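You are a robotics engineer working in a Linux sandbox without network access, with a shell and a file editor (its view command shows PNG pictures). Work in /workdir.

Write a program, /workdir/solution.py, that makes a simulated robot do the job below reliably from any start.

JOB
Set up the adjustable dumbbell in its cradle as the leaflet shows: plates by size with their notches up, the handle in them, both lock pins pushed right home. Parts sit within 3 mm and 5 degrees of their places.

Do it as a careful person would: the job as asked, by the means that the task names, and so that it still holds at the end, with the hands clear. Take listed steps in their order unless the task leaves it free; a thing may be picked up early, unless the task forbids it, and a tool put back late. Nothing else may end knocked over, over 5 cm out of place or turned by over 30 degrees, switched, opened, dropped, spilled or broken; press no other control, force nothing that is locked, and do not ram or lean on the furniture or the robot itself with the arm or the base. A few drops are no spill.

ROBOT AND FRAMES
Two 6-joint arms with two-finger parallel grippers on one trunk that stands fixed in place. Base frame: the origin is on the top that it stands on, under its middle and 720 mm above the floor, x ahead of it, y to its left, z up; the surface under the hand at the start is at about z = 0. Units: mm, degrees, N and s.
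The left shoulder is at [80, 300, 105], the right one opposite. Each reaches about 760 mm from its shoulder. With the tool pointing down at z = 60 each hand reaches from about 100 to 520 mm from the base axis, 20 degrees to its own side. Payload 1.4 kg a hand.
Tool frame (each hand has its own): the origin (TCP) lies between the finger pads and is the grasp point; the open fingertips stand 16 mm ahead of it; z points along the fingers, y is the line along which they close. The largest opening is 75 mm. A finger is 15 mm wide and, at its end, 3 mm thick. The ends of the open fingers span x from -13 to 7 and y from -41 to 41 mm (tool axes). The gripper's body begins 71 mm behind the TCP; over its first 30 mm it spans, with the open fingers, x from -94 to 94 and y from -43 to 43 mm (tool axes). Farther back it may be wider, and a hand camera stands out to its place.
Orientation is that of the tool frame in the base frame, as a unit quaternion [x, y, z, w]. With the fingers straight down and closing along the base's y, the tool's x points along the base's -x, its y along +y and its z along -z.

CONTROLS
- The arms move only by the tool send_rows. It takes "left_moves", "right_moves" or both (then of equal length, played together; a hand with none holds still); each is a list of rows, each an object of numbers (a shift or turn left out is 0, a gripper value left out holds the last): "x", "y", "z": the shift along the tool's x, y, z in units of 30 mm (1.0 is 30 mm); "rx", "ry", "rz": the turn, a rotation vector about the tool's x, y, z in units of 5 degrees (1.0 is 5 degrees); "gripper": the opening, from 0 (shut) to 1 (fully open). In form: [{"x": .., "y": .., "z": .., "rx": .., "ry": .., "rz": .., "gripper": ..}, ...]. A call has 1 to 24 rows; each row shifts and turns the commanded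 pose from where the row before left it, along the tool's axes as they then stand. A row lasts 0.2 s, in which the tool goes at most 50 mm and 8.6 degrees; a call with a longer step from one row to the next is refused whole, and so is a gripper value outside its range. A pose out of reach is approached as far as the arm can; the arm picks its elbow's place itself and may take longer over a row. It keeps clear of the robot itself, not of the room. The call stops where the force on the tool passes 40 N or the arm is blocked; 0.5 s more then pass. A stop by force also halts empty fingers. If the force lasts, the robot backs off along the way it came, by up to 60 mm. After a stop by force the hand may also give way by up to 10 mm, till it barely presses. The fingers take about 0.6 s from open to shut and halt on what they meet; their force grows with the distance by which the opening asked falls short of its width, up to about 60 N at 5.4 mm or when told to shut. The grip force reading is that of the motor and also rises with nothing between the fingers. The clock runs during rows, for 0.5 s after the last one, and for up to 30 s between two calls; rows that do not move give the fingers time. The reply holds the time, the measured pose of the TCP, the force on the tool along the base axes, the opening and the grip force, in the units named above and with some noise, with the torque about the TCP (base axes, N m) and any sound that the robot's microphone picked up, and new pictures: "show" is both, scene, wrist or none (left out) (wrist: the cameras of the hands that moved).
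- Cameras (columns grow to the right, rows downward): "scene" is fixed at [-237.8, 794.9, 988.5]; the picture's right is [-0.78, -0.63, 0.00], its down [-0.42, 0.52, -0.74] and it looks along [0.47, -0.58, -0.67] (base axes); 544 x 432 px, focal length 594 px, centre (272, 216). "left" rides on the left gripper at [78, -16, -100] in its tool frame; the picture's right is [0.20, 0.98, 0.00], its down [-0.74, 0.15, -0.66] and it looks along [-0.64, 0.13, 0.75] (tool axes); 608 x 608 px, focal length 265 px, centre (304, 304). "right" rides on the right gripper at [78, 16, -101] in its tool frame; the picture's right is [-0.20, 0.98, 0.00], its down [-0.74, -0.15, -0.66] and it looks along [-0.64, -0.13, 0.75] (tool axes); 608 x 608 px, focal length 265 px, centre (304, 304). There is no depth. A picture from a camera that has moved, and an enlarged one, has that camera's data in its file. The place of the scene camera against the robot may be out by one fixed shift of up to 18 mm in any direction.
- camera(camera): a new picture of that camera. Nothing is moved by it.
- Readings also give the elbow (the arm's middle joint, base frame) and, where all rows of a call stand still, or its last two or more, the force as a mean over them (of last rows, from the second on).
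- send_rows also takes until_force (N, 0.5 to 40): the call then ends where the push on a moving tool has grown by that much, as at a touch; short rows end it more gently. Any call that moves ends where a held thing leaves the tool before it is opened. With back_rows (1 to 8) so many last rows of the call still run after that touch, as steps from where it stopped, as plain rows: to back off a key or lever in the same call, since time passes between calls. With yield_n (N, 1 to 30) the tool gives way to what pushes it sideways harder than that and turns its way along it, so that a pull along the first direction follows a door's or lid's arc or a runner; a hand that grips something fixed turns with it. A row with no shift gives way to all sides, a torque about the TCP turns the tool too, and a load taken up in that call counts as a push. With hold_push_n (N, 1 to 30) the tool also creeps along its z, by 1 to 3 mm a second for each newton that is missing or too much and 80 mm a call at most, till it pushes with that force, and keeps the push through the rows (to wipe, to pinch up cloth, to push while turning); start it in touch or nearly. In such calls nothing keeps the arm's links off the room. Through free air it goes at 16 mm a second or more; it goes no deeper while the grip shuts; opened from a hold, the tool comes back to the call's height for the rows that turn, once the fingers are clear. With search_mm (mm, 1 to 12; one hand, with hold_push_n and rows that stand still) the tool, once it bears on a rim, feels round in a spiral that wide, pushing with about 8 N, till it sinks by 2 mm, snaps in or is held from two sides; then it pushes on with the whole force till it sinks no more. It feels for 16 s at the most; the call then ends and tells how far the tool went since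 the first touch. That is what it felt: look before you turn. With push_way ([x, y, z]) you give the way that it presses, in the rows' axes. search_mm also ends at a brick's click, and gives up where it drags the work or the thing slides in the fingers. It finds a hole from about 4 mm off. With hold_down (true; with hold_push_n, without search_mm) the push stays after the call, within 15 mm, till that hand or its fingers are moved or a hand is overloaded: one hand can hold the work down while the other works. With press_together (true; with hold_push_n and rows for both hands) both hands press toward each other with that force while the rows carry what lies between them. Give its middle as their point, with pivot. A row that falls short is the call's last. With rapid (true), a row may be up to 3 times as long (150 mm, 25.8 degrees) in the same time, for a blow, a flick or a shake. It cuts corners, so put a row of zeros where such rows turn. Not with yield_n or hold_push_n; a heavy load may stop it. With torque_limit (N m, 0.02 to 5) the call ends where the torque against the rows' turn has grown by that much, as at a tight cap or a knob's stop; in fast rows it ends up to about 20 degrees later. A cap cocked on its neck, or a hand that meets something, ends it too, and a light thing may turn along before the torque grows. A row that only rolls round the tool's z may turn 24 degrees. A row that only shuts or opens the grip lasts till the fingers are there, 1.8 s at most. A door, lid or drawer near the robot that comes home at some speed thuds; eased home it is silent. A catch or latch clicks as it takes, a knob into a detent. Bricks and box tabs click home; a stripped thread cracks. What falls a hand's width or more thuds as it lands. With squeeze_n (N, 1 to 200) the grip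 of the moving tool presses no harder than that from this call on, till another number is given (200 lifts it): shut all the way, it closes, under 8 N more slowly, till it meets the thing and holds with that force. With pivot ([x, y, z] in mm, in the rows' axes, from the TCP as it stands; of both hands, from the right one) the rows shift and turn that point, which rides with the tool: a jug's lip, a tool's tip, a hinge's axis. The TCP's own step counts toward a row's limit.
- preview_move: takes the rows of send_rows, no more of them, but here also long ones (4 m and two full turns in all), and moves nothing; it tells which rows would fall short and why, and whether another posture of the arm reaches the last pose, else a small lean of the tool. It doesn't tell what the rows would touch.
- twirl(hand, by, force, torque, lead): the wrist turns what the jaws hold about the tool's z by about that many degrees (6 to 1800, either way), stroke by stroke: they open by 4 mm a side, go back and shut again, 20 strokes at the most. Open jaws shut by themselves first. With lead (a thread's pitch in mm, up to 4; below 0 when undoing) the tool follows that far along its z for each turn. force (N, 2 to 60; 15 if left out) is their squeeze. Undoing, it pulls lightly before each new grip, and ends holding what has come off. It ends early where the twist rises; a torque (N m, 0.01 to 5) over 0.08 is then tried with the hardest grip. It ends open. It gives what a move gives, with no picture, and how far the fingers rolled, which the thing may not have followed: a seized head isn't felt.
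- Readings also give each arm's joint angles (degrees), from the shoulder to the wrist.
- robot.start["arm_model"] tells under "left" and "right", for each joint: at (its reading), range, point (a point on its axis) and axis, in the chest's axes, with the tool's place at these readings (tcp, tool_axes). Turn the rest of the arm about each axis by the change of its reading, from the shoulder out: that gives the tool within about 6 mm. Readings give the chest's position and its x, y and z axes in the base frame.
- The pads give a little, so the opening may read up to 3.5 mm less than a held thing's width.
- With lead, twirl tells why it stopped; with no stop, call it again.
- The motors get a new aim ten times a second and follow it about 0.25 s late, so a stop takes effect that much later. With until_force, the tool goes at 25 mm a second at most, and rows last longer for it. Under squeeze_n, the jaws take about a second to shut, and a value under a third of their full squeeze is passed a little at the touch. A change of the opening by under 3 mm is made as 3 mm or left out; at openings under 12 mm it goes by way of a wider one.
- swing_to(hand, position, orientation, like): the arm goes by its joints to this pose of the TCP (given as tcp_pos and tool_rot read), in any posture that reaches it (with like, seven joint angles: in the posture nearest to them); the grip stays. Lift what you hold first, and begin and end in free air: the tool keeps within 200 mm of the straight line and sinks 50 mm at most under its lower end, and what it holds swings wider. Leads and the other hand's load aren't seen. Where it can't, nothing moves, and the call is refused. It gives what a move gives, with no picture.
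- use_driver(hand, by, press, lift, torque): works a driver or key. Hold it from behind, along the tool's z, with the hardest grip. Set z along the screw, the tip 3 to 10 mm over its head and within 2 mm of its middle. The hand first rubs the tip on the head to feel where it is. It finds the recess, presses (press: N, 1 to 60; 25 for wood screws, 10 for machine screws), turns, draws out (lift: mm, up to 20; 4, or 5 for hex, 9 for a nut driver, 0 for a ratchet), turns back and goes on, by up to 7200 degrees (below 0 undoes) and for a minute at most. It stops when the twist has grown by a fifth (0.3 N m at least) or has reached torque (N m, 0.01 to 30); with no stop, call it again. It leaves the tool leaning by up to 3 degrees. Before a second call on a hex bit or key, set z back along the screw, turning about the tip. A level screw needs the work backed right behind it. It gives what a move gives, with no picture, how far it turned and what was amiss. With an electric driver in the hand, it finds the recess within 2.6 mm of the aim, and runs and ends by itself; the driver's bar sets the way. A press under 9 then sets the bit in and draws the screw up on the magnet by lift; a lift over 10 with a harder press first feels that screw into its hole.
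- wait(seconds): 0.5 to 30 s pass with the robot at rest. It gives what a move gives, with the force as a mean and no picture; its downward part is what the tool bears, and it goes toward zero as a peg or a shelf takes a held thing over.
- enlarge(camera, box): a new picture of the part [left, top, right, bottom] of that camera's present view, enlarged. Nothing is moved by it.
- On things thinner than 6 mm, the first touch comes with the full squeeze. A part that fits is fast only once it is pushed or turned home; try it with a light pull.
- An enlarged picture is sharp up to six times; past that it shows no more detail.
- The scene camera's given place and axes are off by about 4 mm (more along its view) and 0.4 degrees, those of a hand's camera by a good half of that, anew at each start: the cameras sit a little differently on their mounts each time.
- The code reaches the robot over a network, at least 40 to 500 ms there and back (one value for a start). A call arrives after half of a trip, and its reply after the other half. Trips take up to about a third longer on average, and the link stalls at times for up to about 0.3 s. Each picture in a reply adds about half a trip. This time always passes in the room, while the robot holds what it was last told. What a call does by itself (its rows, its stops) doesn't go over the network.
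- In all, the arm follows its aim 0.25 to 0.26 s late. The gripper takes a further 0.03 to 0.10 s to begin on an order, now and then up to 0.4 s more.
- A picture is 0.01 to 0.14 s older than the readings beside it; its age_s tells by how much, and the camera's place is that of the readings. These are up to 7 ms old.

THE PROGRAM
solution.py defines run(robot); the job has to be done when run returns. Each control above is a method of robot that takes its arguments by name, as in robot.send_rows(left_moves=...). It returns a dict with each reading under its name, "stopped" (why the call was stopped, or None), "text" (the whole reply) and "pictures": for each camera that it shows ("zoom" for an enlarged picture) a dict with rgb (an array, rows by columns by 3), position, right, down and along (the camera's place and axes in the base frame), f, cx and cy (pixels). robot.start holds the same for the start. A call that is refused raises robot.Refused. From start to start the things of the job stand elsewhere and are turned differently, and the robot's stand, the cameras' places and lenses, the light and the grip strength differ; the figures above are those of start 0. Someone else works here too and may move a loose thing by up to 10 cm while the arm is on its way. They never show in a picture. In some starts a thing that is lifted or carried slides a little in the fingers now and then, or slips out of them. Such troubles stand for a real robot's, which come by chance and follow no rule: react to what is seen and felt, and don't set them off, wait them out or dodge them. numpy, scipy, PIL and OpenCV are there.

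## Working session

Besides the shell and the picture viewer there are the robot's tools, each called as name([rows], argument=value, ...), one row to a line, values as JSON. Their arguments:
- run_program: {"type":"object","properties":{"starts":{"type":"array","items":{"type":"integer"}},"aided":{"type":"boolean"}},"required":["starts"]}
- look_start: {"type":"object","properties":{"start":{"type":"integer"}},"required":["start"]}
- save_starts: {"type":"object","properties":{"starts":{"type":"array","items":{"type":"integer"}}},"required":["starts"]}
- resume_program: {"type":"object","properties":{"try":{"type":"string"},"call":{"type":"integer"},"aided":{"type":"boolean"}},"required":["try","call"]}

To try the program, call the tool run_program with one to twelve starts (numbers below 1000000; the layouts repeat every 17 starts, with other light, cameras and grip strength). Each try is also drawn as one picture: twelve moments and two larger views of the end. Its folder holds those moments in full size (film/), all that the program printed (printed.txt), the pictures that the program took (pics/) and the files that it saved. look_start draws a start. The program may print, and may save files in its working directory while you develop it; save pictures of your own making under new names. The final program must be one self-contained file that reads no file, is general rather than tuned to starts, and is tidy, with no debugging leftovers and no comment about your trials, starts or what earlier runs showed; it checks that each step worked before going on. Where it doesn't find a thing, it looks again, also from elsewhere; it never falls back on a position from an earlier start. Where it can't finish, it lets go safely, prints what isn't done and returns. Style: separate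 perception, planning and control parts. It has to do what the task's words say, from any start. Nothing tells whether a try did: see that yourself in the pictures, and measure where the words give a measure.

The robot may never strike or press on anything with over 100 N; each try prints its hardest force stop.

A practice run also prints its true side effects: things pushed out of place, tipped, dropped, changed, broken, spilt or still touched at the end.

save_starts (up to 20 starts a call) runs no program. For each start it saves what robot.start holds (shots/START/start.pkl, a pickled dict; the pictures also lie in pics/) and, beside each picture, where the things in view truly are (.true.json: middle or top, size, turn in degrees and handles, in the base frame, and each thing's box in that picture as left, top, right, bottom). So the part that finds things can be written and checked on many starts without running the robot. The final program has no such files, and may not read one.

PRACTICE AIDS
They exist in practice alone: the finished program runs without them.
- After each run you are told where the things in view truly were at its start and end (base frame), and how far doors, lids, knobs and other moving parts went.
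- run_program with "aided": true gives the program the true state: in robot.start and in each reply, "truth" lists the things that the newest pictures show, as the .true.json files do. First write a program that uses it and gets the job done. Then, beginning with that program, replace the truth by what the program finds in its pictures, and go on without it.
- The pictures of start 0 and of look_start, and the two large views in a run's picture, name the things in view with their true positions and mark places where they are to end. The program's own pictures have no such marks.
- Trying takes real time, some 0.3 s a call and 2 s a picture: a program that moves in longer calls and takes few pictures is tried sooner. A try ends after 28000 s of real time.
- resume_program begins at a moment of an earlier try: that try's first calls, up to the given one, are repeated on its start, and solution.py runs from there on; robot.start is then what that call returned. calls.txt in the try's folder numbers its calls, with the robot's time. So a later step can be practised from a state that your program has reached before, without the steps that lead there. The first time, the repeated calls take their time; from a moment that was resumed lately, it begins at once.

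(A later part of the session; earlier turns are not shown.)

run_program(starts=[101,102,103,104,105,106,107,108,109,110,111,112], aided=true)

```text
start 101: the program ran to its end; ended at 715 s after 478 calls; force stops 0; side effects: none; picture: runs/019_start101/film.png
truly, at the start (base frame, mm): large weight plate middle [455.0, 312.0, 57.0], turned -90.0 degrees; large weight plate middle [455.0, 198.0, 57.0], turned -90.0 degrees; medium weight plate middle [455.0, 350.0, 51.0], turned -90.0 degrees; medium weight plate middle [455.0, 236.0, 51.0], turned -90.0 degrees; small weight plate middle [455.0, 160.0, 45.0], turned -90.0 degrees; small weight plate middle [455.0, 274.0, 45.0], turned -90.0 degrees; lock pin middle [230.0, 268.0, 12.0], turned -1.0 degrees; large weight plate middle [455.0, -390.0, 57.0], turned -90.0 degrees; large weight plate middle [455.0, -276.0, 57.0], turned -90.0 degrees; medium weight plate middle [455.0, -238.0, 51.0], turned -90.0 degrees; medium weight plate middle [455.0, -352.0, 51.0], turned -90.0 degrees; small weight plate middle [455.0, -200.0, 45.0], turned -90.0 degrees; small weight plate middle [455.0, -314.0, 45.0], turned -90.0 degrees; lock pin middle [230.0, -308.0, 12.0], turned -179.0 degrees; dumbbell handle middle [229.0, -9.0, 40.0], turned -94.0 degrees; white rope cord middle [417.0, 565.0, 3.0]
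truly, at the end (base frame, mm): large weight plate middle [350.0, 64.0, 62.0], turned -90.0 degrees; large weight plate middle [350.0, 77.0, 62.0], turned -90.0 degrees; medium weight plate middle [350.0, 91.0, 62.0], turned -90.0 degrees; medium weight plate middle [350.0, 105.0, 62.0], turned -90.0 degrees; small weight plate middle [350.0, 132.0, 62.0], turned -90.0 degrees; small weight plate middle [350.0, 119.0, 62.0], turned -90.0 degrees; lock pin middle [350.0, 101.0, 35.0], turned 0.0 degrees; large weight plate middle [350.0, -104.0, 62.0], turned -90.0 degrees; large weight plate middle [350.0, -117.0, 62.0], turned -90.0 degrees; medium weight plate middle [349.0, -145.0, 62.0], turned -90.0 degrees; medium weight plate middle [349.0, -131.0, 62.0], turned -90.0 degrees; small weight plate middle [350.0, -172.0, 62.0], turned -90.0 degrees; small weight plate middle [350.0, -159.0, 62.0], turned -90.0 degrees; lock pin middle [349.0, -140.0, 35.0], turned 0.0 degrees; dumbbell handle middle [350.0, -20.0, 62.0], turned -90.0 degrees; dumbbell leaflet middle [629.0, -20.0, 133.0], turned -90.0 degrees
The dumbbell is set up.

start 102: the program ran to its end; ended at 284 s after 170 calls; force stops 0; side effects: none; picture: runs/019_start102/film.png
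truly, at the start (base frame, mm): large weight plate middle [455.0, 312.0, 57.0], turned -90.0 degrees; large weight plate middle [455.0, 198.0, 57.0], turned -90.0 degrees; medium weight plate middle [455.0, 350.0, 51.0], turned -90.0 degrees; medium weight plate middle [455.0, 236.0, 51.0], turned -90.0 degrees; small weight plate middle [455.0, 160.0, 45.0], turned -90.0 degrees; small weight plate middle [455.0, 274.0, 45.0], turned -90.0 degrees; lock pin middle [230.0, 268.0, 12.0], turned -1.0 degrees; large weight plate middle [455.0, -390.0, 57.0], turned -90.0 degrees; large weight plate middle [455.0, -276.0, 57.0], turned -90.0 degrees; medium weight plate middle [455.0, -238.0, 51.0], turned -90.0 degrees; medium weight plate middle [455.0, -352.0, 51.0], turned -90.0 degrees; small weight plate middle [455.0, -200.0, 45.0], turned -90.0 degrees; small weight plate middle [455.0, -314.0, 45.0], turned -90.0 degrees; lock pin middle [230.0, -308.0, 12.0], turned -179.0 degrees; dumbbell handle middle [182.0, -49.0, 40.0], turned -88.0 degrees; steel handle weight middle [230.0, 495.0, 50.0], turned -90.0 degrees
truly, at the end (base frame, mm): large weight plate middle [455.0, 312.0, 57.0], turned -90.0 degrees; large weight plate middle [455.0, 198.0, 57.0], turned -90.0 degrees; medium weight plate middle [350.0, 91.0, 62.0], turned -90.0 degrees; medium weight plate middle [351.0, 105.0, 62.0], turned -90.0 degrees; small weight plate middle [350.0, 133.0, 62.0], turned -90.0 degrees; small weight plate middle [349.0, 119.0, 62.0], turned -90.0 degrees; lock pin middle [230.0, 268.0, 12.0], turned -1.0 degrees; large weight plate middle [455.0, -390.0, 57.0], turned -90.0 degrees; large weight plate middle [455.0, -276.0, 57.0], turned -90.0 degrees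; medium weight plate middle [455.0, -238.0, 51.0], turned -90.0 degrees; medium weight plate middle [455.0, -352.0, 51.0], turned -90.0 degrees; small weight plate middle [350.0, -173.0, 62.0], turned -90.0 degrees; small weight plate middle [350.0, -159.0, 62.0], turned -90.0 degrees; lock pin middle [230.0, -308.0, 12.0], turned -179.0 degrees; dumbbell handle middle [182.0, -49.0, 40.0], turned -88.0 degrees; dumbbell leaflet middle [629.0, -20.0, 133.0], turned -90.0 degrees
Trouble: the blue plate does not sit right.
halted at slip

start 103: the program crashed; ended at 709 s after 407 calls; force stops 1, the hardest at 45 N; side effects: none; picture: runs/019_start103/film.png
truly, at the start (base frame, mm): large weight plate middle [455.0, 312.0, 57.0], turned -90.0 degrees; large weight plate middle [455.0, 198.0, 57.0], turned -90.0 degrees; medium weight plate middle [455.0, 350.0, 51.0], turned -90.0 degrees; medium weight plate middle [455.0, 236.0, 51.0], turned -90.0 degrees; small weight plate middle [455.0, 160.0, 45.0], turned -90.0 degrees; small weight plate middle [455.0, 274.0, 45.0], turned -90.0 degrees; lock pin middle [230.0, 268.0, 12.0], turned -1.0 degrees; large weight plate middle [455.0, -390.0, 57.0], turned -90.0 degrees; large weight plate middle [455.0, -276.0, 57.0], turned -90.0 degrees; medium weight plate middle [455.0, -238.0, 51.0], turned -90.0 degrees; medium weight plate middle [455.0, -352.0, 51.0], turned -90.0 degrees; small weight plate middle [455.0, -200.0, 45.0], turned -90.0 degrees; small weight plate middle [455.0, -314.0, 45.0], turned -90.0 degrees; lock pin middle [230.0, -308.0, 12.0], turned -179.0 degrees; dumbbell handle middle [189.0, -31.0, 40.0], turned -65.0 degrees; steel handle weight middle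 [230.0, 495.0, 50.0], turned -90.0 degrees
truly, at the end (base frame, mm): large weight plate middle [350.0, 64.0, 62.0], turned -90.0 degrees; large weight plate middle [350.0, 78.0, 62.0], turned -90.0 degrees; medium weight plate middle [350.0, 91.0, 62.0], turned -90.0 degrees; medium weight plate middle [350.0, 105.0, 62.0], turned -90.0 degrees; small weight plate middle [349.0, 132.0, 62.0], turned -90.0 degrees; small weight plate middle [349.0, 119.0, 62.0], turned -90.0 degrees; lock pin middle [350.0, 100.0, 35.0], turned 0.0 degrees; large weight plate middle [350.0, -104.0, 62.0], turned -90.0 degrees; large weight plate middle [350.0, -117.0, 62.0], turned -90.0 degrees; medium weight plate middle [350.0, -145.0, 62.0], turned -90.0 degrees; medium weight plate middle [350.0, -131.0, 62.0], turned -90.0 degrees; small weight plate middle [351.0, -172.0, 62.0], turned -90.0 degrees; small weight plate middle [350.0, -159.0, 62.0], turned -90.0 degrees; lock pin middle [350.0, -141.0, 35.0], turned -180.0 degrees; dumbbell handle middle [350.0, -20.0, 62.0], turned -90.0 degrees; dumbbell leaflet middle [620.0, -36.0, 133.0], turned -91.0 degrees
The dumbbell is set up.
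Traceback (most recent call last):
  File "solution.py", line 1487, in run
    try: _run(robot)
         ~~~~^^^^^^^
  File "solution.py", line 1407, in run
    try: _run0(r)
         ~~~~~^^^
  File "solution.py", line 1350, in run
    work.park(arm)
    ~~~~~~~~~^^^^^
  File "solution.py", line 1010, in park
    self.travel(arm, hand_pose((-20, arm.sign * 170, 230), -60 * arm.sign, 55, 20), FULL_OPENING)
    ~~~~~~~~~~~^^^^^^^^^^^^^^^^^^^^^^^^^^^^^^^^^^^^^^^^^^^^^^^^^^^^^^^^^^^^^^^^^^^^^^^^^^^^^^^^^^
  File "solution.py", line 1005, in travel
    self.go(arm, stops.pop(0), pace=20)
    ~~~~~~~^^^^^^^^^^^^^^^^^^^^^^^^^^^^
  File "solution.py", line 992, in go
    raise Trouble(f'the {arm.side} arm was stopped: {arm.stopped}')
<run_path>.Trouble: the right arm was stopped: stopped in row 3 (right hand): the force on the tool passed its limit at 45 N (the readings are from after the stop); the commanded pose is now the measured one

start 104: the program ran to its end; ended at 236 s after 158 calls; force stops 0; side effects: none; picture: runs/019_start104/film.png
truly, at the start (base frame, mm): large weight plate middle [455.0, 262.0, 57.0], turned -90.0 degrees; large weight plate middle [455.0, 148.0, 57.0], turned -90.0 degrees; medium weight plate middle [455.0, 300.0, 51.0], turned -90.0 degrees; medium weight plate middle [455.0, 186.0, 51.0], turned -90.0 degrees; small weight plate middle [455.0, 110.0, 45.0], turned -90.0 degrees; small weight plate middle [455.0, 224.0, 45.0], turned -90.0 degrees; lock pin middle [230.0, 218.0, 12.0], turned -1.0 degrees; large weight plate middle [455.0, -440.0, 57.0], turned -90.0 degrees; large weight plate middle [455.0, -326.0, 57.0], turned -90.0 degrees; medium weight plate middle [455.0, -288.0, 51.0], turned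 -90.0 degrees; medium weight plate middle [455.0, -402.0, 51.0], turned -90.0 degrees; small weight plate middle [455.0, -250.0, 45.0], turned -90.0 degrees; small weight plate middle [455.0, -364.0, 45.0], turned -90.0 degrees; lock pin middle [230.0, -358.0, 12.0], turned -179.0 degrees; dumbbell handle middle [249.0, -92.0, 40.0], turned 87.0 degrees; white rope cord middle [417.0, 515.0, 3.0]
truly, at the end (base frame, mm): large weight plate middle [451.0, 262.0, 57.0], turned -89.0 degrees; large weight plate middle [455.0, 148.0, 57.0], turned -90.0 degrees; medium weight plate middle [541.0, 224.0, 5.0], turned -47.0 degrees; medium weight plate middle [351.0, 55.0, 62.0], turned -90.0 degrees; small weight plate middle [350.0, 83.0, 62.0], turned -90.0 degrees; small weight plate middle [350.0, 69.0, 62.0], turned -90.0 degrees; lock pin middle [230.0, 218.0, 12.0], turned -1.0 degrees; large weight plate middle [455.0, -440.0, 57.0], turned -90.0 degrees; large weight plate middle [455.0, -326.0, 57.0], turned -90.0 degrees; medium weight plate middle [455.0, -288.0, 51.0], turned -90.0 degrees; medium weight plate middle [455.0, -402.0, 51.0], turned -90.0 degrees; small weight plate middle [351.0, -223.0, 62.0], turned -90.0 degrees; small weight plate middle [350.0, -209.0, 62.0], turned -90.0 degrees; lock pin middle [230.0, -358.0, 12.0], turned -179.0 degrees; dumbbell handle middle [249.0, -92.0, 40.0], turned 87.0 degrees; steel handle weight middle [230.0, 445.0, 50.0], turned -90.0 degrees
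halted at slip

start 105: the program ran to its end; ended at 619 s after 411 calls; force stops 0; side effects: none; picture: runs/019_start105/film.png
truly, at the start (base frame, mm): large weight plate middle [455.0, 312.0, 57.0], turned -90.0 degrees; large weight plate middle [455.0, 198.0, 57.0], turned -90.0 degrees; medium weight plate middle [455.0, 350.0, 51.0], turned -90.0 degrees; medium weight plate middle [455.0, 236.0, 51.0], turned -90.0 degrees; small weight plate middle [455.0, 160.0, 45.0], turned -90.0 degrees; small weight plate middle [455.0, 274.0, 45.0], turned -90.0 degrees; lock pin middle [230.0, 268.0, 12.0], turned -1.0 degrees; large weight plate middle [455.0, -390.0, 57.0], turned -90.0 degrees; large weight plate middle [455.0, -276.0, 57.0], turned -90.0 degrees; medium weight plate middle [455.0, -238.0, 51.0], turned -90.0 degrees; medium weight plate middle [455.0, -352.0, 51.0], turned -90.0 degrees; small weight plate middle [455.0, -200.0, 45.0], turned -90.0 degrees; small weight plate middle [455.0, -314.0, 45.0], turned -90.0 degrees; lock pin middle [230.0, -308.0, 12.0], turned -179.0 degrees; dumbbell handle middle [203.0, -51.0, 40.0], turned 68.0 degrees; steel handle weight middle [230.0, 495.0, 50.0], turned -90.0 degrees
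truly, at the end (base frame, mm): large weight plate middle [350.0, 64.0, 62.0], turned -90.0 degrees; large weight plate middle [350.0, 77.0, 62.0], turned -90.0 degrees; medium weight plate middle [350.0, 91.0, 62.0], turned -90.0 degrees; medium weight plate middle [350.0, 105.0, 62.0], turned -90.0 degrees; small weight plate middle [350.0, 132.0, 62.0], turned -90.0 degrees; small weight plate middle [350.0, 119.0, 62.0], turned -90.0 degrees; large weight plate middle [350.0, -104.0, 62.0], turned -90.0 degrees; large weight plate middle [350.0, -117.0, 62.0], turned -90.0 degrees; medium weight plate middle [350.0, -145.0, 62.0], turned -90.0 degrees; medium weight plate middle [349.0, -131.0, 62.0], turned -90.0 degrees; small weight plate middle [350.0, -172.0, 62.0], turned -90.0 degrees; small weight plate middle [350.0, -159.0, 62.0], turned -90.0 degrees; lock pin middle [350.0, -141.0, 35.0], turned -180.0 degrees; dumbbell handle middle [350.0, -20.0, 62.0], turned 90.0 degrees; dumbbell leaflet middle [629.0, -20.0, 133.0], turned -90.0 degrees; steel handle weight middle [230.0, 495.0, 50.0], turned -90.0 degrees
The dumbbell is set up.

start 106: the program ran to its end; ended at 522 s after 351 calls; force stops 0; side effects: none; picture: runs/019_start106/film.png
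truly, at the start (base frame, mm): large weight plate middle [455.0, 312.0, 57.0], turned -90.0 degrees; large weight plate middle [455.0, 198.0, 57.0], turned -90.0 degrees; medium weight plate middle [455.0, 350.0, 51.0], turned -90.0 degrees; medium weight plate middle [455.0, 236.0, 51.0], turned -90.0 degrees; small weight plate middle [455.0, 160.0, 45.0], turned -90.0 degrees; small weight plate middle [455.0, 274.0, 45.0], turned -90.0 degrees; lock pin middle [230.0, 268.0, 12.0], turned -1.0 degrees; large weight plate middle [455.0, -390.0, 57.0], turned -90.0 degrees; large weight plate middle [455.0, -276.0, 57.0], turned -90.0 degrees; medium weight plate middle [455.0, -238.0, 51.0], turned -90.0 degrees; medium weight plate middle [455.0, -352.0, 51.0], turned -90.0 degrees; small weight plate middle [455.0, -200.0, 45.0], turned -90.0 degrees; small weight plate middle [455.0, -314.0, 45.0], turned -90.0 degrees; lock pin middle [230.0, -308.0, 12.0], turned -179.0 degrees; dumbbell handle middle [202.0, -42.0, 40.0], turned -92.0 degrees; steel handle weight middle [230.0, 495.0, 50.0], turned -90.0 degrees
truly, at the end (base frame, mm): large weight plate middle [351.0, 65.0, 62.0], turned -90.0 degrees; large weight plate middle [351.0, 78.0, 62.0], turned -90.0 degrees; medium weight plate middle [349.0, 91.0, 62.0], turned -90.0 degrees; medium weight plate middle [350.0, 105.0, 62.0], turned -90.0 degrees; small weight plate middle [350.0, 133.0, 62.0], turned -90.0 degrees; small weight plate middle [351.0, 119.0, 62.0], turned -90.0 degrees; lock pin middle [230.0, 268.0, 12.0], turned -1.0 degrees; large weight plate middle [350.0, -105.0, 62.0], turned -90.0 degrees; large weight plate middle [351.0, -117.0, 62.0], turned -90.0 degrees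; medium weight plate middle [350.0, -145.0, 62.0], turned -90.0 degrees; medium weight plate middle [350.0, -131.0, 62.0], turned -90.0 degrees; small weight plate middle [350.0, -173.0, 62.0], turned -90.0 degrees; small weight plate middle [350.0, -159.0, 62.0], turned -90.0 degrees; lock pin middle [230.0, -308.0, 12.0], turned -179.0 degrees; dumbbell handle middle [351.0, -22.0, 121.0], turned -90.0 degrees; dumbbell leaflet middle [626.0, -5.0, 133.0], turned -92.0 degrees
Trouble: the right arm was stopped: None.
Trouble: the right arm was stopped: None.
Not done: lay the handle in the plates; push the left lock pin home; push the right lock pin home

start 107: the program ran to its end; ended at 185 s after 116 calls; force stops 0; side effects: none; picture: runs/019_start107/film.png
truly, at the start (base frame, mm): large weight plate middle [455.0, 312.0, 57.0], turned -90.0 degrees; large weight plate middle [455.0, 198.0, 57.0], turned -90.0 degrees; medium weight plate middle [455.0, 350.0, 51.0], turned -90.0 degrees; medium weight plate middle [455.0, 236.0, 51.0], turned -90.0 degrees; small weight plate middle [455.0, 160.0, 45.0], turned -90.0 degrees; small weight plate middle [455.0, 274.0, 45.0], turned -90.0 degrees; lock pin middle [230.0, 268.0, 12.0], turned -1.0 degrees; large weight plate middle [455.0, -390.0, 57.0], turned -90.0 degrees; large weight plate middle [455.0, -276.0, 57.0], turned -90.0 degrees; medium weight plate middle [455.0, -238.0, 51.0], turned -90.0 degrees; medium weight plate middle [455.0, -352.0, 51.0], turned -90.0 degrees; small weight plate middle [455.0, -200.0, 45.0], turned -90.0 degrees; small weight plate middle [455.0, -314.0, 45.0], turned -90.0 degrees; lock pin middle [230.0, -308.0, 12.0], turned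 -179.0 degrees; dumbbell handle middle [175.0, -45.0, 40.0], turned -105.0 degrees; steel handle weight middle [230.0, 495.0, 50.0], turned -90.0 degrees
truly, at the end (base frame, mm): large weight plate middle [455.0, 312.0, 57.0], turned -90.0 degrees; large weight plate middle [455.0, 198.0, 57.0], turned -90.0 degrees; medium weight plate middle [455.0, 350.0, 51.0], turned -90.0 degrees; medium weight plate middle [455.0, 236.0, 51.0], turned -90.0 degrees; small weight plate middle [350.0, 133.0, 62.0], turned -90.0 degrees; small weight plate middle [350.0, 119.0, 62.0], turned -90.0 degrees; lock pin middle [230.0, 268.0, 12.0], turned -1.0 degrees; large weight plate middle [455.0, -390.0, 57.0], turned -90.0 degrees; large weight plate middle [455.0, -276.0, 57.0], turned -90.0 degrees; medium weight plate middle [455.0, -238.0, 51.0], turned -90.0 degrees; medium weight plate middle [455.0, -352.0, 51.0], turned -90.0 degrees; small weight plate middle [350.0, -173.0, 62.0], turned -90.0 degrees; small weight plate middle [455.0, -314.0, 45.0], turned -90.0 degrees; lock pin middle [230.0, -308.0, 12.0], turned -179.0 degrees; dumbbell handle middle [175.0, -45.0, 40.0], turned -105.0 degrees; dumbbell leaflet middle [629.0, -60.0, 133.0], turned -89.0 degrees
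Trouble: the red plate does not sit right.
Trouble: the red plate does not sit right.
Not done: seat a red plate in slot 6 of the right end; seat a red plate in slot 5 of the right end; seat a blue plate in slot 4 of the left end; seat a blue plate in slot 3 of the left end; seat a blue plate in slot 4 of the right end; seat a blue plate in slot 3 of the right end; seat a black plate in slot 2 of the left end; seat a black plate in slot 1 of the left end; seat a black plate in slot 2 of the right end; seat a black plate in slot 1 of the right end; lay the handle in the plates; push the left lock pin home; push the right lock pin home

start 108: the program ran to its end; ended at 160 s after 104 calls; force stops 0; side effects: none; picture: runs/019_start108/film.png
truly, at the start (base frame, mm): large weight plate middle [455.0, 312.0, 57.0], turned -90.0 degrees; large weight plate middle [455.0, 198.0, 57.0], turned -90.0 degrees; medium weight plate middle [455.0, 350.0, 51.0], turned -90.0 degrees; medium weight plate middle [455.0, 236.0, 51.0], turned -90.0 degrees; small weight plate middle [455.0, 160.0, 45.0], turned -90.0 degrees; small weight plate middle [455.0, 274.0, 45.0], turned -90.0 degrees; lock pin middle [230.0, 268.0, 12.0], turned -1.0 degrees; large weight plate middle [455.0, -390.0, 57.0], turned -90.0 degrees; large weight plate middle [455.0, -276.0, 57.0], turned -90.0 degrees; medium weight plate middle [455.0, -238.0, 51.0], turned -90.0 degrees; medium weight plate middle [455.0, -352.0, 51.0], turned -90.0 degrees; small weight plate middle [455.0, -200.0, 45.0], turned -90.0 degrees; small weight plate middle [455.0, -314.0, 45.0], turned -90.0 degrees; lock pin middle [230.0, -308.0, 12.0], turned -179.0 degrees; dumbbell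 handle middle [224.0, -39.0, 40.0], turned 78.0 degrees; white rope cord middle [417.0, 565.0, 3.0]
truly, at the end (base frame, mm): large weight plate middle [455.0, 312.0, 57.0], turned -90.0 degrees; large weight plate middle [455.0, 198.0, 57.0], turned -90.0 degrees; medium weight plate middle [455.0, 350.0, 51.0], turned -90.0 degrees; medium weight plate middle [455.0, 236.0, 51.0], turned -90.0 degrees; small weight plate middle [350.0, 133.0, 62.0], turned -90.0 degrees; small weight plate middle [350.0, 119.0, 62.0], turned -90.0 degrees; lock pin middle [230.0, 268.0, 12.0], turned -1.0 degrees; large weight plate middle [455.0, -390.0, 57.0], turned -90.0 degrees; large weight plate middle [455.0, -276.0, 57.0], turned -90.0 degrees; medium weight plate middle [455.0, -238.0, 51.0], turned -90.0 degrees; medium weight plate middle [455.0, -352.0, 51.0], turned -90.0 degrees; small weight plate middle [349.0, -173.0, 62.0], turned -90.0 degrees; small weight plate middle [451.0, -314.0, 45.0], turned -91.0 degrees; lock pin middle [230.0, -308.0, 12.0], turned -179.0 degrees; dumbbell handle middle [224.0, -39.0, 40.0], turned 78.0 degrees; dumbbell leaflet middle [630.0, -24.0, 133.0], turned -89.0 degrees
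halted at slip

start 109: the program ran to its end; ended at 796 s after 430 calls; force stops 0; side effects: none; picture: runs/019_start109/film.png
truly, at the start (base frame, mm): large weight plate middle [455.0, 312.0, 57.0], turned -90.0 degrees; large weight plate middle [455.0, 198.0, 57.0], turned -90.0 degrees; medium weight plate middle [455.0, 350.0, 51.0], turned -90.0 degrees; medium weight plate middle [455.0, 236.0, 51.0], turned -90.0 degrees; small weight plate middle [455.0, 160.0, 45.0], turned -90.0 degrees; small weight plate middle [455.0, 274.0, 45.0], turned -90.0 degrees; lock pin middle [230.0, 268.0, 12.0], turned -1.0 degrees; large weight plate middle [455.0, -390.0, 57.0], turned -90.0 degrees; large weight plate middle [455.0, -276.0, 57.0], turned -90.0 degrees; medium weight plate middle [455.0, -238.0, 51.0], turned -90.0 degrees; medium weight plate middle [455.0, -352.0, 51.0], turned -90.0 degrees; small weight plate middle [455.0, -200.0, 45.0], turned -90.0 degrees; small weight plate middle [455.0, -314.0, 45.0], turned -90.0 degrees; lock pin middle [230.0, -308.0, 12.0], turned -179.0 degrees; dumbbell handle middle [215.0, -26.0, 40.0], turned -92.0 degrees; steel handle weight middle [230.0, 495.0, 50.0], turned -90.0 degrees
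truly, at the end (base frame, mm): large weight plate middle [350.0, 64.0, 62.0], turned -90.0 degrees; large weight plate middle [349.0, 78.0, 62.0], turned -90.0 degrees; medium weight plate middle [349.0, 91.0, 62.0], turned -90.0 degrees; medium weight plate middle [349.0, 105.0, 62.0], turned -90.0 degrees; small weight plate middle [349.0, 132.0, 62.0], turned -90.0 degrees; small weight plate middle [349.0, 119.0, 62.0], turned -90.0 degrees; lock pin middle [349.0, 100.0, 35.0], turned 180.0 degrees; large weight plate middle [351.0, -104.0, 62.0], turned -90.0 degrees; large weight plate middle [350.0, -117.0, 62.0], turned -90.0 degrees; medium weight plate middle [350.0, -145.0, 62.0], turned -90.0 degrees; medium weight plate middle [351.0, -131.0, 62.0], turned -90.0 degrees; small weight plate middle [350.0, -172.0, 62.0], turned -90.0 degrees; small weight plate middle [350.0, -159.0, 62.0], turned -90.0 degrees; lock pin middle [350.0, -140.0, 35.0], turned -180.0 degrees; dumbbell handle middle [350.0, -20.0, 62.0], turned -90.0 degrees; dumbbell leaflet middle [629.0, 3.0, 133.0], turned -91.0 degrees
The dumbbell is set up.

start 110: the program ran to its end; ended at 253 s after 162 calls; force stops 0; side effects: none; picture: runs/019_start110/film.png
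truly, at the start (base frame, mm): large weight plate middle [455.0, 312.0, 57.0], turned -90.0 degrees; large weight plate middle [455.0, 198.0, 57.0], turned -90.0 degrees; medium weight plate middle [455.0, 350.0, 51.0], turned -90.0 degrees; medium weight plate middle [455.0, 236.0, 51.0], turned -90.0 degrees; small weight plate middle [455.0, 160.0, 45.0], turned -90.0 degrees; small weight plate middle [455.0, 274.0, 45.0], turned -90.0 degrees; lock pin middle [230.0, 268.0, 12.0], turned -1.0 degrees; large weight plate middle [455.0, -390.0, 57.0], turned -90.0 degrees; large weight plate middle [455.0, -276.0, 57.0], turned -90.0 degrees; medium weight plate middle [455.0, -238.0, 51.0], turned -90.0 degrees; medium weight plate middle [455.0, -352.0, 51.0], turned -90.0 degrees; small weight plate middle [455.0, -200.0, 45.0], turned -90.0 degrees; small weight plate middle [455.0, -314.0, 45.0], turned -90.0 degrees; lock pin middle [230.0, -308.0, 12.0], turned -179.0 degrees; dumbbell handle middle [217.0, 23.0, 40.0], turned -79.0 degrees; steel handle weight middle [230.0, 495.0, 50.0], turned -90.0 degrees
truly, at the end (base frame, mm): large weight plate middle [455.0, 312.0, 57.0], turned -90.0 degrees; large weight plate middle [455.0, 198.0, 57.0], turned -90.0 degrees; medium weight plate middle [383.0, -19.0, 13.0], turned -45.0 degrees; medium weight plate middle [351.0, 105.0, 62.0], turned -90.0 degrees; small weight plate middle [350.0, 133.0, 62.0], turned -90.0 degrees; small weight plate middle [350.0, 119.0, 62.0], turned -90.0 degrees; lock pin middle [230.0, 268.0, 12.0], turned -1.0 degrees; large weight plate middle [455.0, -390.0, 57.0], turned -90.0 degrees; large weight plate middle [455.0, -276.0, 57.0], turned -90.0 degrees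; medium weight plate middle [455.0, -238.0, 51.0], turned -90.0 degrees; medium weight plate middle [455.0, -352.0, 51.0], turned -90.0 degrees; small weight plate middle [349.0, -173.0, 62.0], turned -90.0 degrees; small weight plate middle [350.0, -159.0, 62.0], turned -90.0 degrees; lock pin middle [230.0, -308.0, 12.0], turned -179.0 degrees; dumbbell handle middle [217.0, 23.0, 40.0], turned -79.0 degrees; dumbbell leaflet middle [621.0, -37.0, 133.0], turned -92.0 degrees
Trouble: the blue plate does not sit right.
halted at slip

start 111: the program ran to its end; ended at 692 s after 424 calls; force stops 0; side effects: none; picture: runs/019_start111/film.png
truly, at the start (base frame, mm): large weight plate middle [455.0, 312.0, 57.0], turned -90.0 degrees; large weight plate middle [455.0, 198.0, 57.0], turned -90.0 degrees; medium weight plate middle [455.0, 350.0, 51.0], turned -90.0 degrees; medium weight plate middle [455.0, 236.0, 51.0], turned -90.0 degrees; small weight plate middle [455.0, 160.0, 45.0], turned -90.0 degrees; small weight plate middle [455.0, 274.0, 45.0], turned -90.0 degrees; lock pin middle [230.0, 268.0, 12.0], turned -1.0 degrees; large weight plate middle [455.0, -390.0, 57.0], turned -90.0 degrees; large weight plate middle [455.0, -276.0, 57.0], turned -90.0 degrees; medium weight plate middle [455.0, -238.0, 51.0], turned -90.0 degrees; medium weight plate middle [455.0, -352.0, 51.0], turned -90.0 degrees; small weight plate middle [455.0, -200.0, 45.0], turned -90.0 degrees; small weight plate middle [455.0, -314.0, 45.0], turned -90.0 degrees; lock pin middle [230.0, -308.0, 12.0], turned -179.0 degrees; dumbbell handle middle [210.0, 0.0, 40.0], turned -111.0 degrees; steel handle weight middle [230.0, 495.0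, 50.0], turned -90.0 degrees
truly, at the end (base frame, mm): large weight plate middle [350.0, 64.0, 62.0], turned -90.0 degrees; large weight plate middle [350.0, 78.0, 62.0], turned -90.0 degrees; medium weight plate middle [350.0, 91.0, 62.0], turned -90.0 degrees; medium weight plate middle [349.0, 105.0, 62.0], turned -90.0 degrees; small weight plate middle [350.0, 132.0, 62.0], turned -90.0 degrees; small weight plate middle [350.0, 119.0, 62.0], turned -90.0 degrees; large weight plate middle [350.0, -104.0, 62.0], turned -90.0 degrees; large weight plate middle [350.0, -117.0, 62.0], turned -90.0 degrees; medium weight plate middle [350.0, -145.0, 62.0], turned -90.0 degrees; medium weight plate middle [349.0, -131.0, 62.0], turned -90.0 degrees; small weight plate middle [349.0, -173.0, 62.0], turned -90.0 degrees; small weight plate middle [349.0, -159.0, 62.0], turned -90.0 degrees; lock pin middle [350.0, -141.0, 35.0], turned 0.0 degrees; dumbbell handle middle [350.0, -20.0, 62.0], turned -90.0 degrees; dumbbell leaflet middle [629.0, -63.0, 133.0], turned -89.0 degrees; steel handle weight middle [230.0, 495.0, 50.0], turned -90.0 degrees
The dumbbell is set up.

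start 112: the program ran to its end; ended at 694 s after 412 calls; force stops 0; side effects: none; picture: runs/019_start112/film.png
truly, at the start (base frame, mm): large weight plate middle [455.0, 312.0, 57.0], turned -90.0 degrees; large weight plate middle [455.0, 198.0, 57.0], turned -90.0 degrees; medium weight plate middle [455.0, 350.0, 51.0], turned -90.0 degrees; medium weight plate middle [455.0, 236.0, 51.0], turned -90.0 degrees; small weight plate middle [455.0, 160.0, 45.0], turned -90.0 degrees; small weight plate middle [455.0, 274.0, 45.0], turned -90.0 degrees; lock pin middle [230.0, 268.0, 12.0], turned -1.0 degrees; large weight plate middle [455.0, -390.0, 57.0], turned -90.0 degrees; large weight plate middle [455.0, -276.0, 57.0], turned -90.0 degrees; medium weight plate middle [455.0, -238.0, 51.0], turned -90.0 degrees; medium weight plate middle [455.0, -352.0, 51.0], turned -90.0 degrees; small weight plate middle [455.0, -200.0, 45.0], turned -90.0 degrees; small weight plate middle [455.0, -314.0, 45.0], turned -90.0 degrees; lock pin middle [230.0, -308.0, 12.0], turned -179.0 degrees; dumbbell handle middle [196.0, -13.0, 40.0], turned 105.0 degrees; steel handle weight middle [230.0, 495.0, 50.0], turned -90.0 degrees
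truly, at the end (base frame, mm): large weight plate middle [350.0, 64.0, 62.0], turned -90.0 degrees; large weight plate middle [350.0, 78.0, 62.0], turned -90.0 degrees; medium weight plate middle [350.0, 92.0, 62.0], turned -90.0 degrees; medium weight plate middle [350.0, 105.0, 62.0], turned -90.0 degrees; small weight plate middle [350.0, 132.0, 62.0], turned -90.0 degrees; small weight plate middle [350.0, 119.0, 62.0], turned -90.0 degrees; lock pin middle [351.0, 101.0, 35.0], turned 0.0 degrees; large weight plate middle [350.0, -104.0, 62.0], turned -90.0 degrees; large weight plate middle [350.0, -117.0, 62.0], turned -90.0 degrees; medium weight plate middle [350.0, -145.0, 62.0], turned -90.0 degrees; medium weight plate middle [350.0, -131.0, 62.0], turned -90.0 degrees; small weight plate middle [350.0, -172.0, 62.0], turned -90.0 degrees; small weight plate middle [350.0, -159.0, 62.0], turned -90.0 degrees; lock pin middle [350.0, -141.0, 35.0], turned -180.0 degrees; dumbbell handle middle [350.0, -20.0, 62.0], turned 90.0 degrees; dumbbell leaflet middle [622.0, -37.0, 133.0], turned -88.0 degrees
The dumbbell is set up.
```

```bash
cd /workdir; for s in 101 102 103 104 105 106 107 108 109 110 111 112; do echo "#### $s $(grep END runs/019_start$s/log.txt)"; grep -E "TROUBLE|^SLIP |STOPPED|NO$" runs/019_start$s/log.txt | cut -c1-260; done
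```

```text
#### 101 END calls 478 t None real 835
  orient 24 l 0.72 677 NO
  orient 50 l 0.52 125 NO
  orient 52 l 0.45 124 NO
  orient 72 r 0.67 689 NO
  orient 94 r 0.58 122 NO
  orient 96 r 0.57 129 NO
  orient 116 l 0.68 817 NO
  orient 118 l 0.52 143 NO
  orient 136 l 0.59 140 NO
  orient 138 l 0.59 136 NO
  orient 158 r 0.62 821 NO
  orient 180 r 0.60 130 NO
  orient 182 r 0.62 134 NO
  orient 202 l 0.66 805 NO
  orient 224 l 0.56 140 NO
  orient 226 l 0.48 169 NO
  orient 248 r 0.59 860 NO
  orient 250 r 0.53 161 NO
  orient 268 r 0.48 140 NO
  orient 270 r 0.42 156 NO
  orient 385 r 0.51 183 NO
  orient 388 r 0.41 146 NO
  orient 399 l 0.47 141 NO
  orient 401 l 0.52 131 NO
  orient 403 l 0.50 130 NO
  orient 408 l 0.52 131 NO
  orient 441 r 0.44 141 NO
  orient 443 r 0.54 128 NO
  orient 445 r 0.52 129 NO
  orient 450 r 0.54 128 NO
#### 102 END calls 170 t None real 285
  orient 24 l 0.56 665 NO
  orient 48 l 0.53 124 NO
  orient 50 l 0.44 131 NO
  orient 70 r 0.65 678 NO
  orient 98 r 0.62 121 NO
  orient 100 r 0.51 126 NO
  orient 120 l 0.56 785 NO
  orient 122 l 0.54 141 NO
  orient 142 l 0.56 132 NO
  orient 144 l 0.60 135 NO
TROUBLE 160 the blue plate does not sit right
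  go 167 l [-30. 113. 228.] err [ 12.2  -1.4 -55.1  -1.4   1.9   0.5] F [ 0.1  0.3 -1.5] w 0.0 STOPPED stopped in row 4 (left hand): the held thing left the tool; the commanded pose is now the measured one q [ 38.   7.  87.  69. 103.  38.]
SLIP 168 the blue plate slipped out of the fingers time: 281.6 | left_tcp_pos: [333.0, 97.0, 169.7] | left_tool_rot: [-0.017, 0.982, -0.008, 0.187] | left_contact_force: [0.9, -0.5, -0.2] | left_mean force: [0.19, -0.16, 0.2] | left_wrist_torque: [-0.02, 0.05,
#### 103 END calls 407 t 708.7 real 772
  orient 24 l 0.66 678 NO
  orient 48 l 0.56 131 NO
  orient 50 l 0.44 125 NO
  orient 76 r 0.71 688 NO
  orient 102 r 0.56 121 NO
  orient 104 r 0.58 129 NO
  orient 124 l 0.64 832 NO
  orient 126 l 0.50 143 NO
  orient 144 l 0.60 131 NO
  orient 146 l 0.69 140 NO
  orient 166 r 0.67 839 NO
  orient 186 r 0.61 128 NO
  orient 188 r 0.61 137 NO
  orient 212 l 0.60 814 NO
  orient 232 l 0.59 141 NO
  orient 234 l 0.64 154 NO
  orient 254 r 0.64 823 NO
  orient 256 r 0.52 164 NO
  orient 274 r 0.48 139 NO
  orient 276 r 0.51 181 NO
  orient 336 l 0.57 142 NO
  orient 338 l 0.54 130 NO
  orient 340 l 0.52 131 NO
  orient 345 l 0.54 130 NO
  orient 375 r 0.44 141 NO
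  orient 377 r 0.56 128 NO
  orient 379 r 0.54 129 NO
  orient 384 r 0.54 128 NO
  go 407 r [  -0. -175.  160.] err [   1.1    2.  -115.7   -1.4    0.4    0.8] F [-5.4  3.1 -1.5] w 28.1 STOPPED stopped in row 3 (right hand): the force on the tool passed its limit at 45 N (the readings are from after the stop); the commanded pose is now the
#### 104 END calls 158 t None real 253
  orient 14 r 0.13 1070 NO
  orient 14 r 0.15 855 NO
  orient 26 l 0.44 693 NO
  orient 50 l 0.63 132 NO
  orient 52 l 0.41 129 NO
  orient 76 r 0.45 662 NO
  orient 104 r 0.63 130 NO
  orient 106 r 0.43 129 NO
  orient 128 l 0.52 816 NO
  orient 130 l 0.52 145 NO
  orient 150 l 0.62 139 NO
  orient 152 l 0.53 137 NO
  go 155 l [ 74. 373. 214.] err [10.2  1.2  0.4  0.3 -2.2  0.2] F [-1.1  0.1 -1.9] w 0.0 STOPPED stopped in row 7 (left hand): the held thing left the tool; the commanded pose is now the measured one q [ 0.  2. 85. 58. 92.  2.]
SLIP 156 the blue plate slipped out of the fingers time: 234.3 | left_tcp_pos: [432.4, 303.4, 214.1] | left_tool_rot: [-0.018, 0.956, 0.011, 0.294] | left_contact_force: [-0.6, 0.1, -0.3] | left_mean force: [-0.06, 0.1, -0.08] | left_wrist_torque: [-0.02, -0.0
#### 105 END calls 411 t None real 688
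  orient 24 l 0.69 687 NO
  orient 46 l 0.52 129 NO
  orient 48 l 0.48 129 NO
  orient 68 r 0.72 678 NO
  orient 94 r 0.55 122 NO
  orient 96 r 0.56 126 NO
  orient 116 l 0.66 822 NO
  orient 118 l 0.66 144 NO
  orient 142 l 0.61 130 NO
  orient 144 l 0.65 144 NO
  orient 164 r 0.67 830 NO
  orient 166 r 0.52 137 NO
  orient 190 r 0.56 129 NO
  orient 192 r 0.59 141 NO
  orient 212 l 0.65 807 NO
  orient 238 l 0.58 138 NO
  orient 240 l 0.62 156 NO
  orient 262 r 0.61 844 NO
  orient 264 r 0.45 159 NO
  orient 282 r 0.46 142 NO
  orient 284 r 0.46 160 NO
  orient 339 l 0.59 141 NO
  orient 341 l 0.59 131 NO
  orient 343 l 0.57 131 NO
  orient 348 l 0.57 130 NO
  orient 376 r 0.46 141 NO
  orient 378 r 0.56 128 NO
  orient 380 r 0.52 130 NO
  orient 385 r 0.56 128 NO
#### 106 END calls 351 t None real 619
  orient 24 l 0.59 670 NO
  orient 26 l 0.79 157 NO
  orient 46 l 0.53 125 NO
  orient 48 l 0.43 129 NO
  orient 70 r 0.70 663 NO
  orient 94 r 0.57 121 NO
  orient 96 r 0.49 125 NO
  orient 118 l 0.55 818 NO
  orient 120 l 0.47 141 NO
  orient 138 l 0.59 130 NO
  orient 140 l 0.51 145 NO
  orient 182 r 0.58 129 NO
  orient 184 r 0.48 145 NO
  orient 208 l 0.56 796 NO
  orient 210 l 0.63 151 NO
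  orient 228 l 0.49 139 NO
  orient 230 l 0.52 159 NO
  orient 252 r 0.60 800 NO
  orient 254 r 0.54 160 NO
  orient 272 r 0.44 140 NO
  orient 274 r 0.41 150 NO
  go 320 r [ 0.  4. 94.] err [-0.8  3.6 54.4  6.1 -3.5 -0.3] F [ 0.  -0.5 -0.3] w 26.9 STOPPED stopped in row 13 (right hand): the arm was blocked; the commanded pose is now the measured one q [ 52.  22.  76.  65. 100. -42.]
TROUBLE 321 the right arm was stopped: None
  go 346 r [ 0.  4. 94.] err [-1.2  3.3 54.5  5.7 -3.7 -0. ] F [ 0.1 -1.   0.1] w 26.9 STOPPED stopped in row 12 (right hand): the arm was blocked; the commanded pose is now the measured one q [ 52.  22.  75.  67. 100. -43.]
TROUBLE 347 the right arm was stopped: None
#### 107 END calls 116 t None real 199
  orient 24 l 0.60 691 NO
  orient 48 l 0.56 120 NO
  orient 50 l 0.40 131 NO
  orient 72 r 0.48 672 NO
TROUBLE 92 the red plate does not sit right
TROUBLE 114 the red plate does not sit right
#### 108 END calls 104 t None real 163
  orient 24 l 0.70 676 NO
  orient 46 l 0.49 124 NO
  orient 48 l 0.44 122 NO
  orient 74 r 0.63 648 NO
  orient 76 r 0.63 84 NO
  orient 96 r 0.64 123 NO
  orient 98 r 0.53 128 NO
  go 101 r [  73. -290.  202.] err [ 13.3  -1.2 -47.1   0.2   5.   -0.1] F [-1.3 -0.5 -2. ] w 0.0 STOPPED stopped in row 4 (right hand): the held thing left the tool; the commanded pose is now the measured one q [-2.  9. 90. 55. 88. -4.]
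SLIP 102 the red plate slipped out of the fingers time: 157.6 | left_tcp_pos: [314.9, 163.4, 249.4] | left_tool_rot: [0.467, 0.684, -0.14, 0.543] | left_contact_force: [-0.1, -0.1, -0.4] | left_mean force: [-0.27, -0.25, -0.29] | left_wrist_torque: [0.01, 0.0,
#### 109 END calls 430 t None real 844
  orient 24 l 0.60 672 NO
  orient 50 l 0.55 125 NO
  orient 52 l 0.45 122 NO
  orient 78 r 0.60 665 NO
  orient 104 r 0.59 121 NO
  orient 106 r 0.50 128 NO
  orient 128 l 0.58 815 NO
  orient 130 l 0.41 131 NO
  orient 150 l 0.56 132 NO
  orient 152 l 0.45 141 NO
  orient 174 r 0.55 779 NO
  orient 176 r 0.51 151 NO
  orient 194 r 0.56 129 NO
  orient 196 r 0.59 136 NO
  orient 216 l 0.56 811 NO
  orient 238 l 0.52 139 NO
  orient 240 l 0.49 144 NO
  orient 260 r 0.50 760 NO
  orient 262 r 0.49 169 NO
  orient 280 r 0.47 140 NO
  orient 282 r 0.48 177 NO
  orient 335 r 0.50 181 NO
  orient 338 r 0.46 185 NO
  orient 341 r 0.38 140 NO
  orient 352 l 0.49 172 NO
  orient 354 l 0.44 98 NO
  orient 356 l 0.45 130 NO
  orient 361 l 0.46 131 NO
  orient 393 r 0.38 141 NO
  orient 395 r 0.52 128 NO
  orient 397 r 0.48 129 NO
  orient 402 r 0.49 128 NO
  orient 426 r 0.27 529 NO
#### 110 END calls 162 t None real 263
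  orient 24 l 0.61 677 NO
  orient 48 l 0.52 123 NO
  orient 50 l 0.40 125 NO
  orient 70 r 0.58 689 NO
  orient 92 r 0.58 123 NO
  orient 94 r 0.59 123 NO
  orient 114 l 0.59 795 NO
  orient 116 l 0.50 140 NO
  orient 134 l 0.56 129 NO
  orient 136 l 0.55 138 NO
TROUBLE 152 the blue plate does not sit right
  go 159 l [-43. 112. 217.] err [10.8 -4.3 -3.4 -1.9 -0.3  0.6] F [ 0.9 -0.9  1.7] w 0.0 STOPPED stopped in row 8 (left hand): the held thing left the tool; the commanded pose is now the measured one q [ 49.  -6.  96.  59. 119.  43.]
SLIP 160 the blue plate slipped out of the fingers time: 250.8 | left_tcp_pos: [318.4, 88.0, 215.2] | left_tool_rot: [-0.02, 0.933, -0.021, 0.358] | left_contact_force: [-0.3, -0.6, 0.6] | left_mean force: [0.17, 0.03, -0.23] | left_wrist_torque: [0.0, 0.02, 0
#### 111 END calls 424 t None real 766
  orient 24 l 0.67 673 NO
  orient 46 l 0.57 127 NO
  orient 48 l 0.44 133 NO
  orient 72 r 0.63 679 NO
  orient 96 r 0.59 125 NO
  orient 98 r 0.54 128 NO
  orient 118 l 0.65 811 NO
  orient 120 l 0.42 142 NO
  orient 138 l 0.60 135 NO
  orient 140 l 0.58 140 NO
  orient 162 r 0.59 818 NO
  orient 164 r 0.51 161 NO
  orient 184 r 0.60 134 NO
  orient 186 r 0.62 137 NO
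  orient 206 l 0.63 810 NO
  orient 208 l 0.61 156 NO
  orient 230 l 0.55 144 NO
  orient 232 l 0.53 156 NO
  orient 254 r 0.51 843 NO
  orient 256 r 0.53 177 NO
  orient 274 r 0.45 146 NO
  orient 276 r 0.54 189 NO
  orient 316 r 0.52 188 NO
  orient 319 r 0.49 178 NO
  orient 322 r 0.50 174 NO
  orient 325 r 0.50 179 NO
  orient 328 r 0.48 176 NO
  orient 331 r 0.48 151 NO
  orient 342 l 0.47 141 NO
  orient 344 l 0.50 132 NO
  orient 346 l 0.48 131 NO
  orient 351 l 0.51 131 NO
  orient 383 r 0.43 141 NO
  orient 385 r 0.51 128 NO
  orient 387 r 0.51 129 NO
  orient 392 r 0.51 130 NO
  orient 394 r 0.85 117 NO
  orient 420 r 0.28 559 NO
#### 112 END calls 412 t None real 741
  orient 24 l 0.66 642 NO
  orient 46 l 0.52 124 NO
  orient 48 l 0.52 129 NO
  orient 68 r 0.68 665 NO
  orient 92 r 0.58 122 NO
  orient 94 r 0.54 128 NO
  orient 116 l 0.65 776 NO
  orient 118 l 0.53 141 NO
  orient 136 l 0.60 133 NO
  orient 138 l 0.59 138 NO
  orient 160 r 0.63 795 NO
  orient 162 r 0.48 155 NO
  orient 180 r 0.58 130 NO
  orient 182 r 0.56 139 NO
  orient 202 l 0.60 790 NO
  orient 204 l 0.64 153 NO
  orient 222 l 0.56 139 NO
  orient 224 l 0.57 153 NO
  orient 244 r 0.59 805 NO
  orient 246 r 0.52 165 NO
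  orient 264 r 0.45 142 NO
  orient 266 r 0.41 156 NO
  orient 319 r 0.57 138 NO
  orient 330 l 0.54 142 NO
  orient 332 l 0.53 130 NO
  orient 334 l 0.50 130 NO
  orient 339 l 0.52 130 NO
  orient 379 r 0.53 142 NO
  orient 381 r 0.51 129 NO
  orient 383 r 0.49 130 NO
  orient 388 r 0.48 128 NO
```

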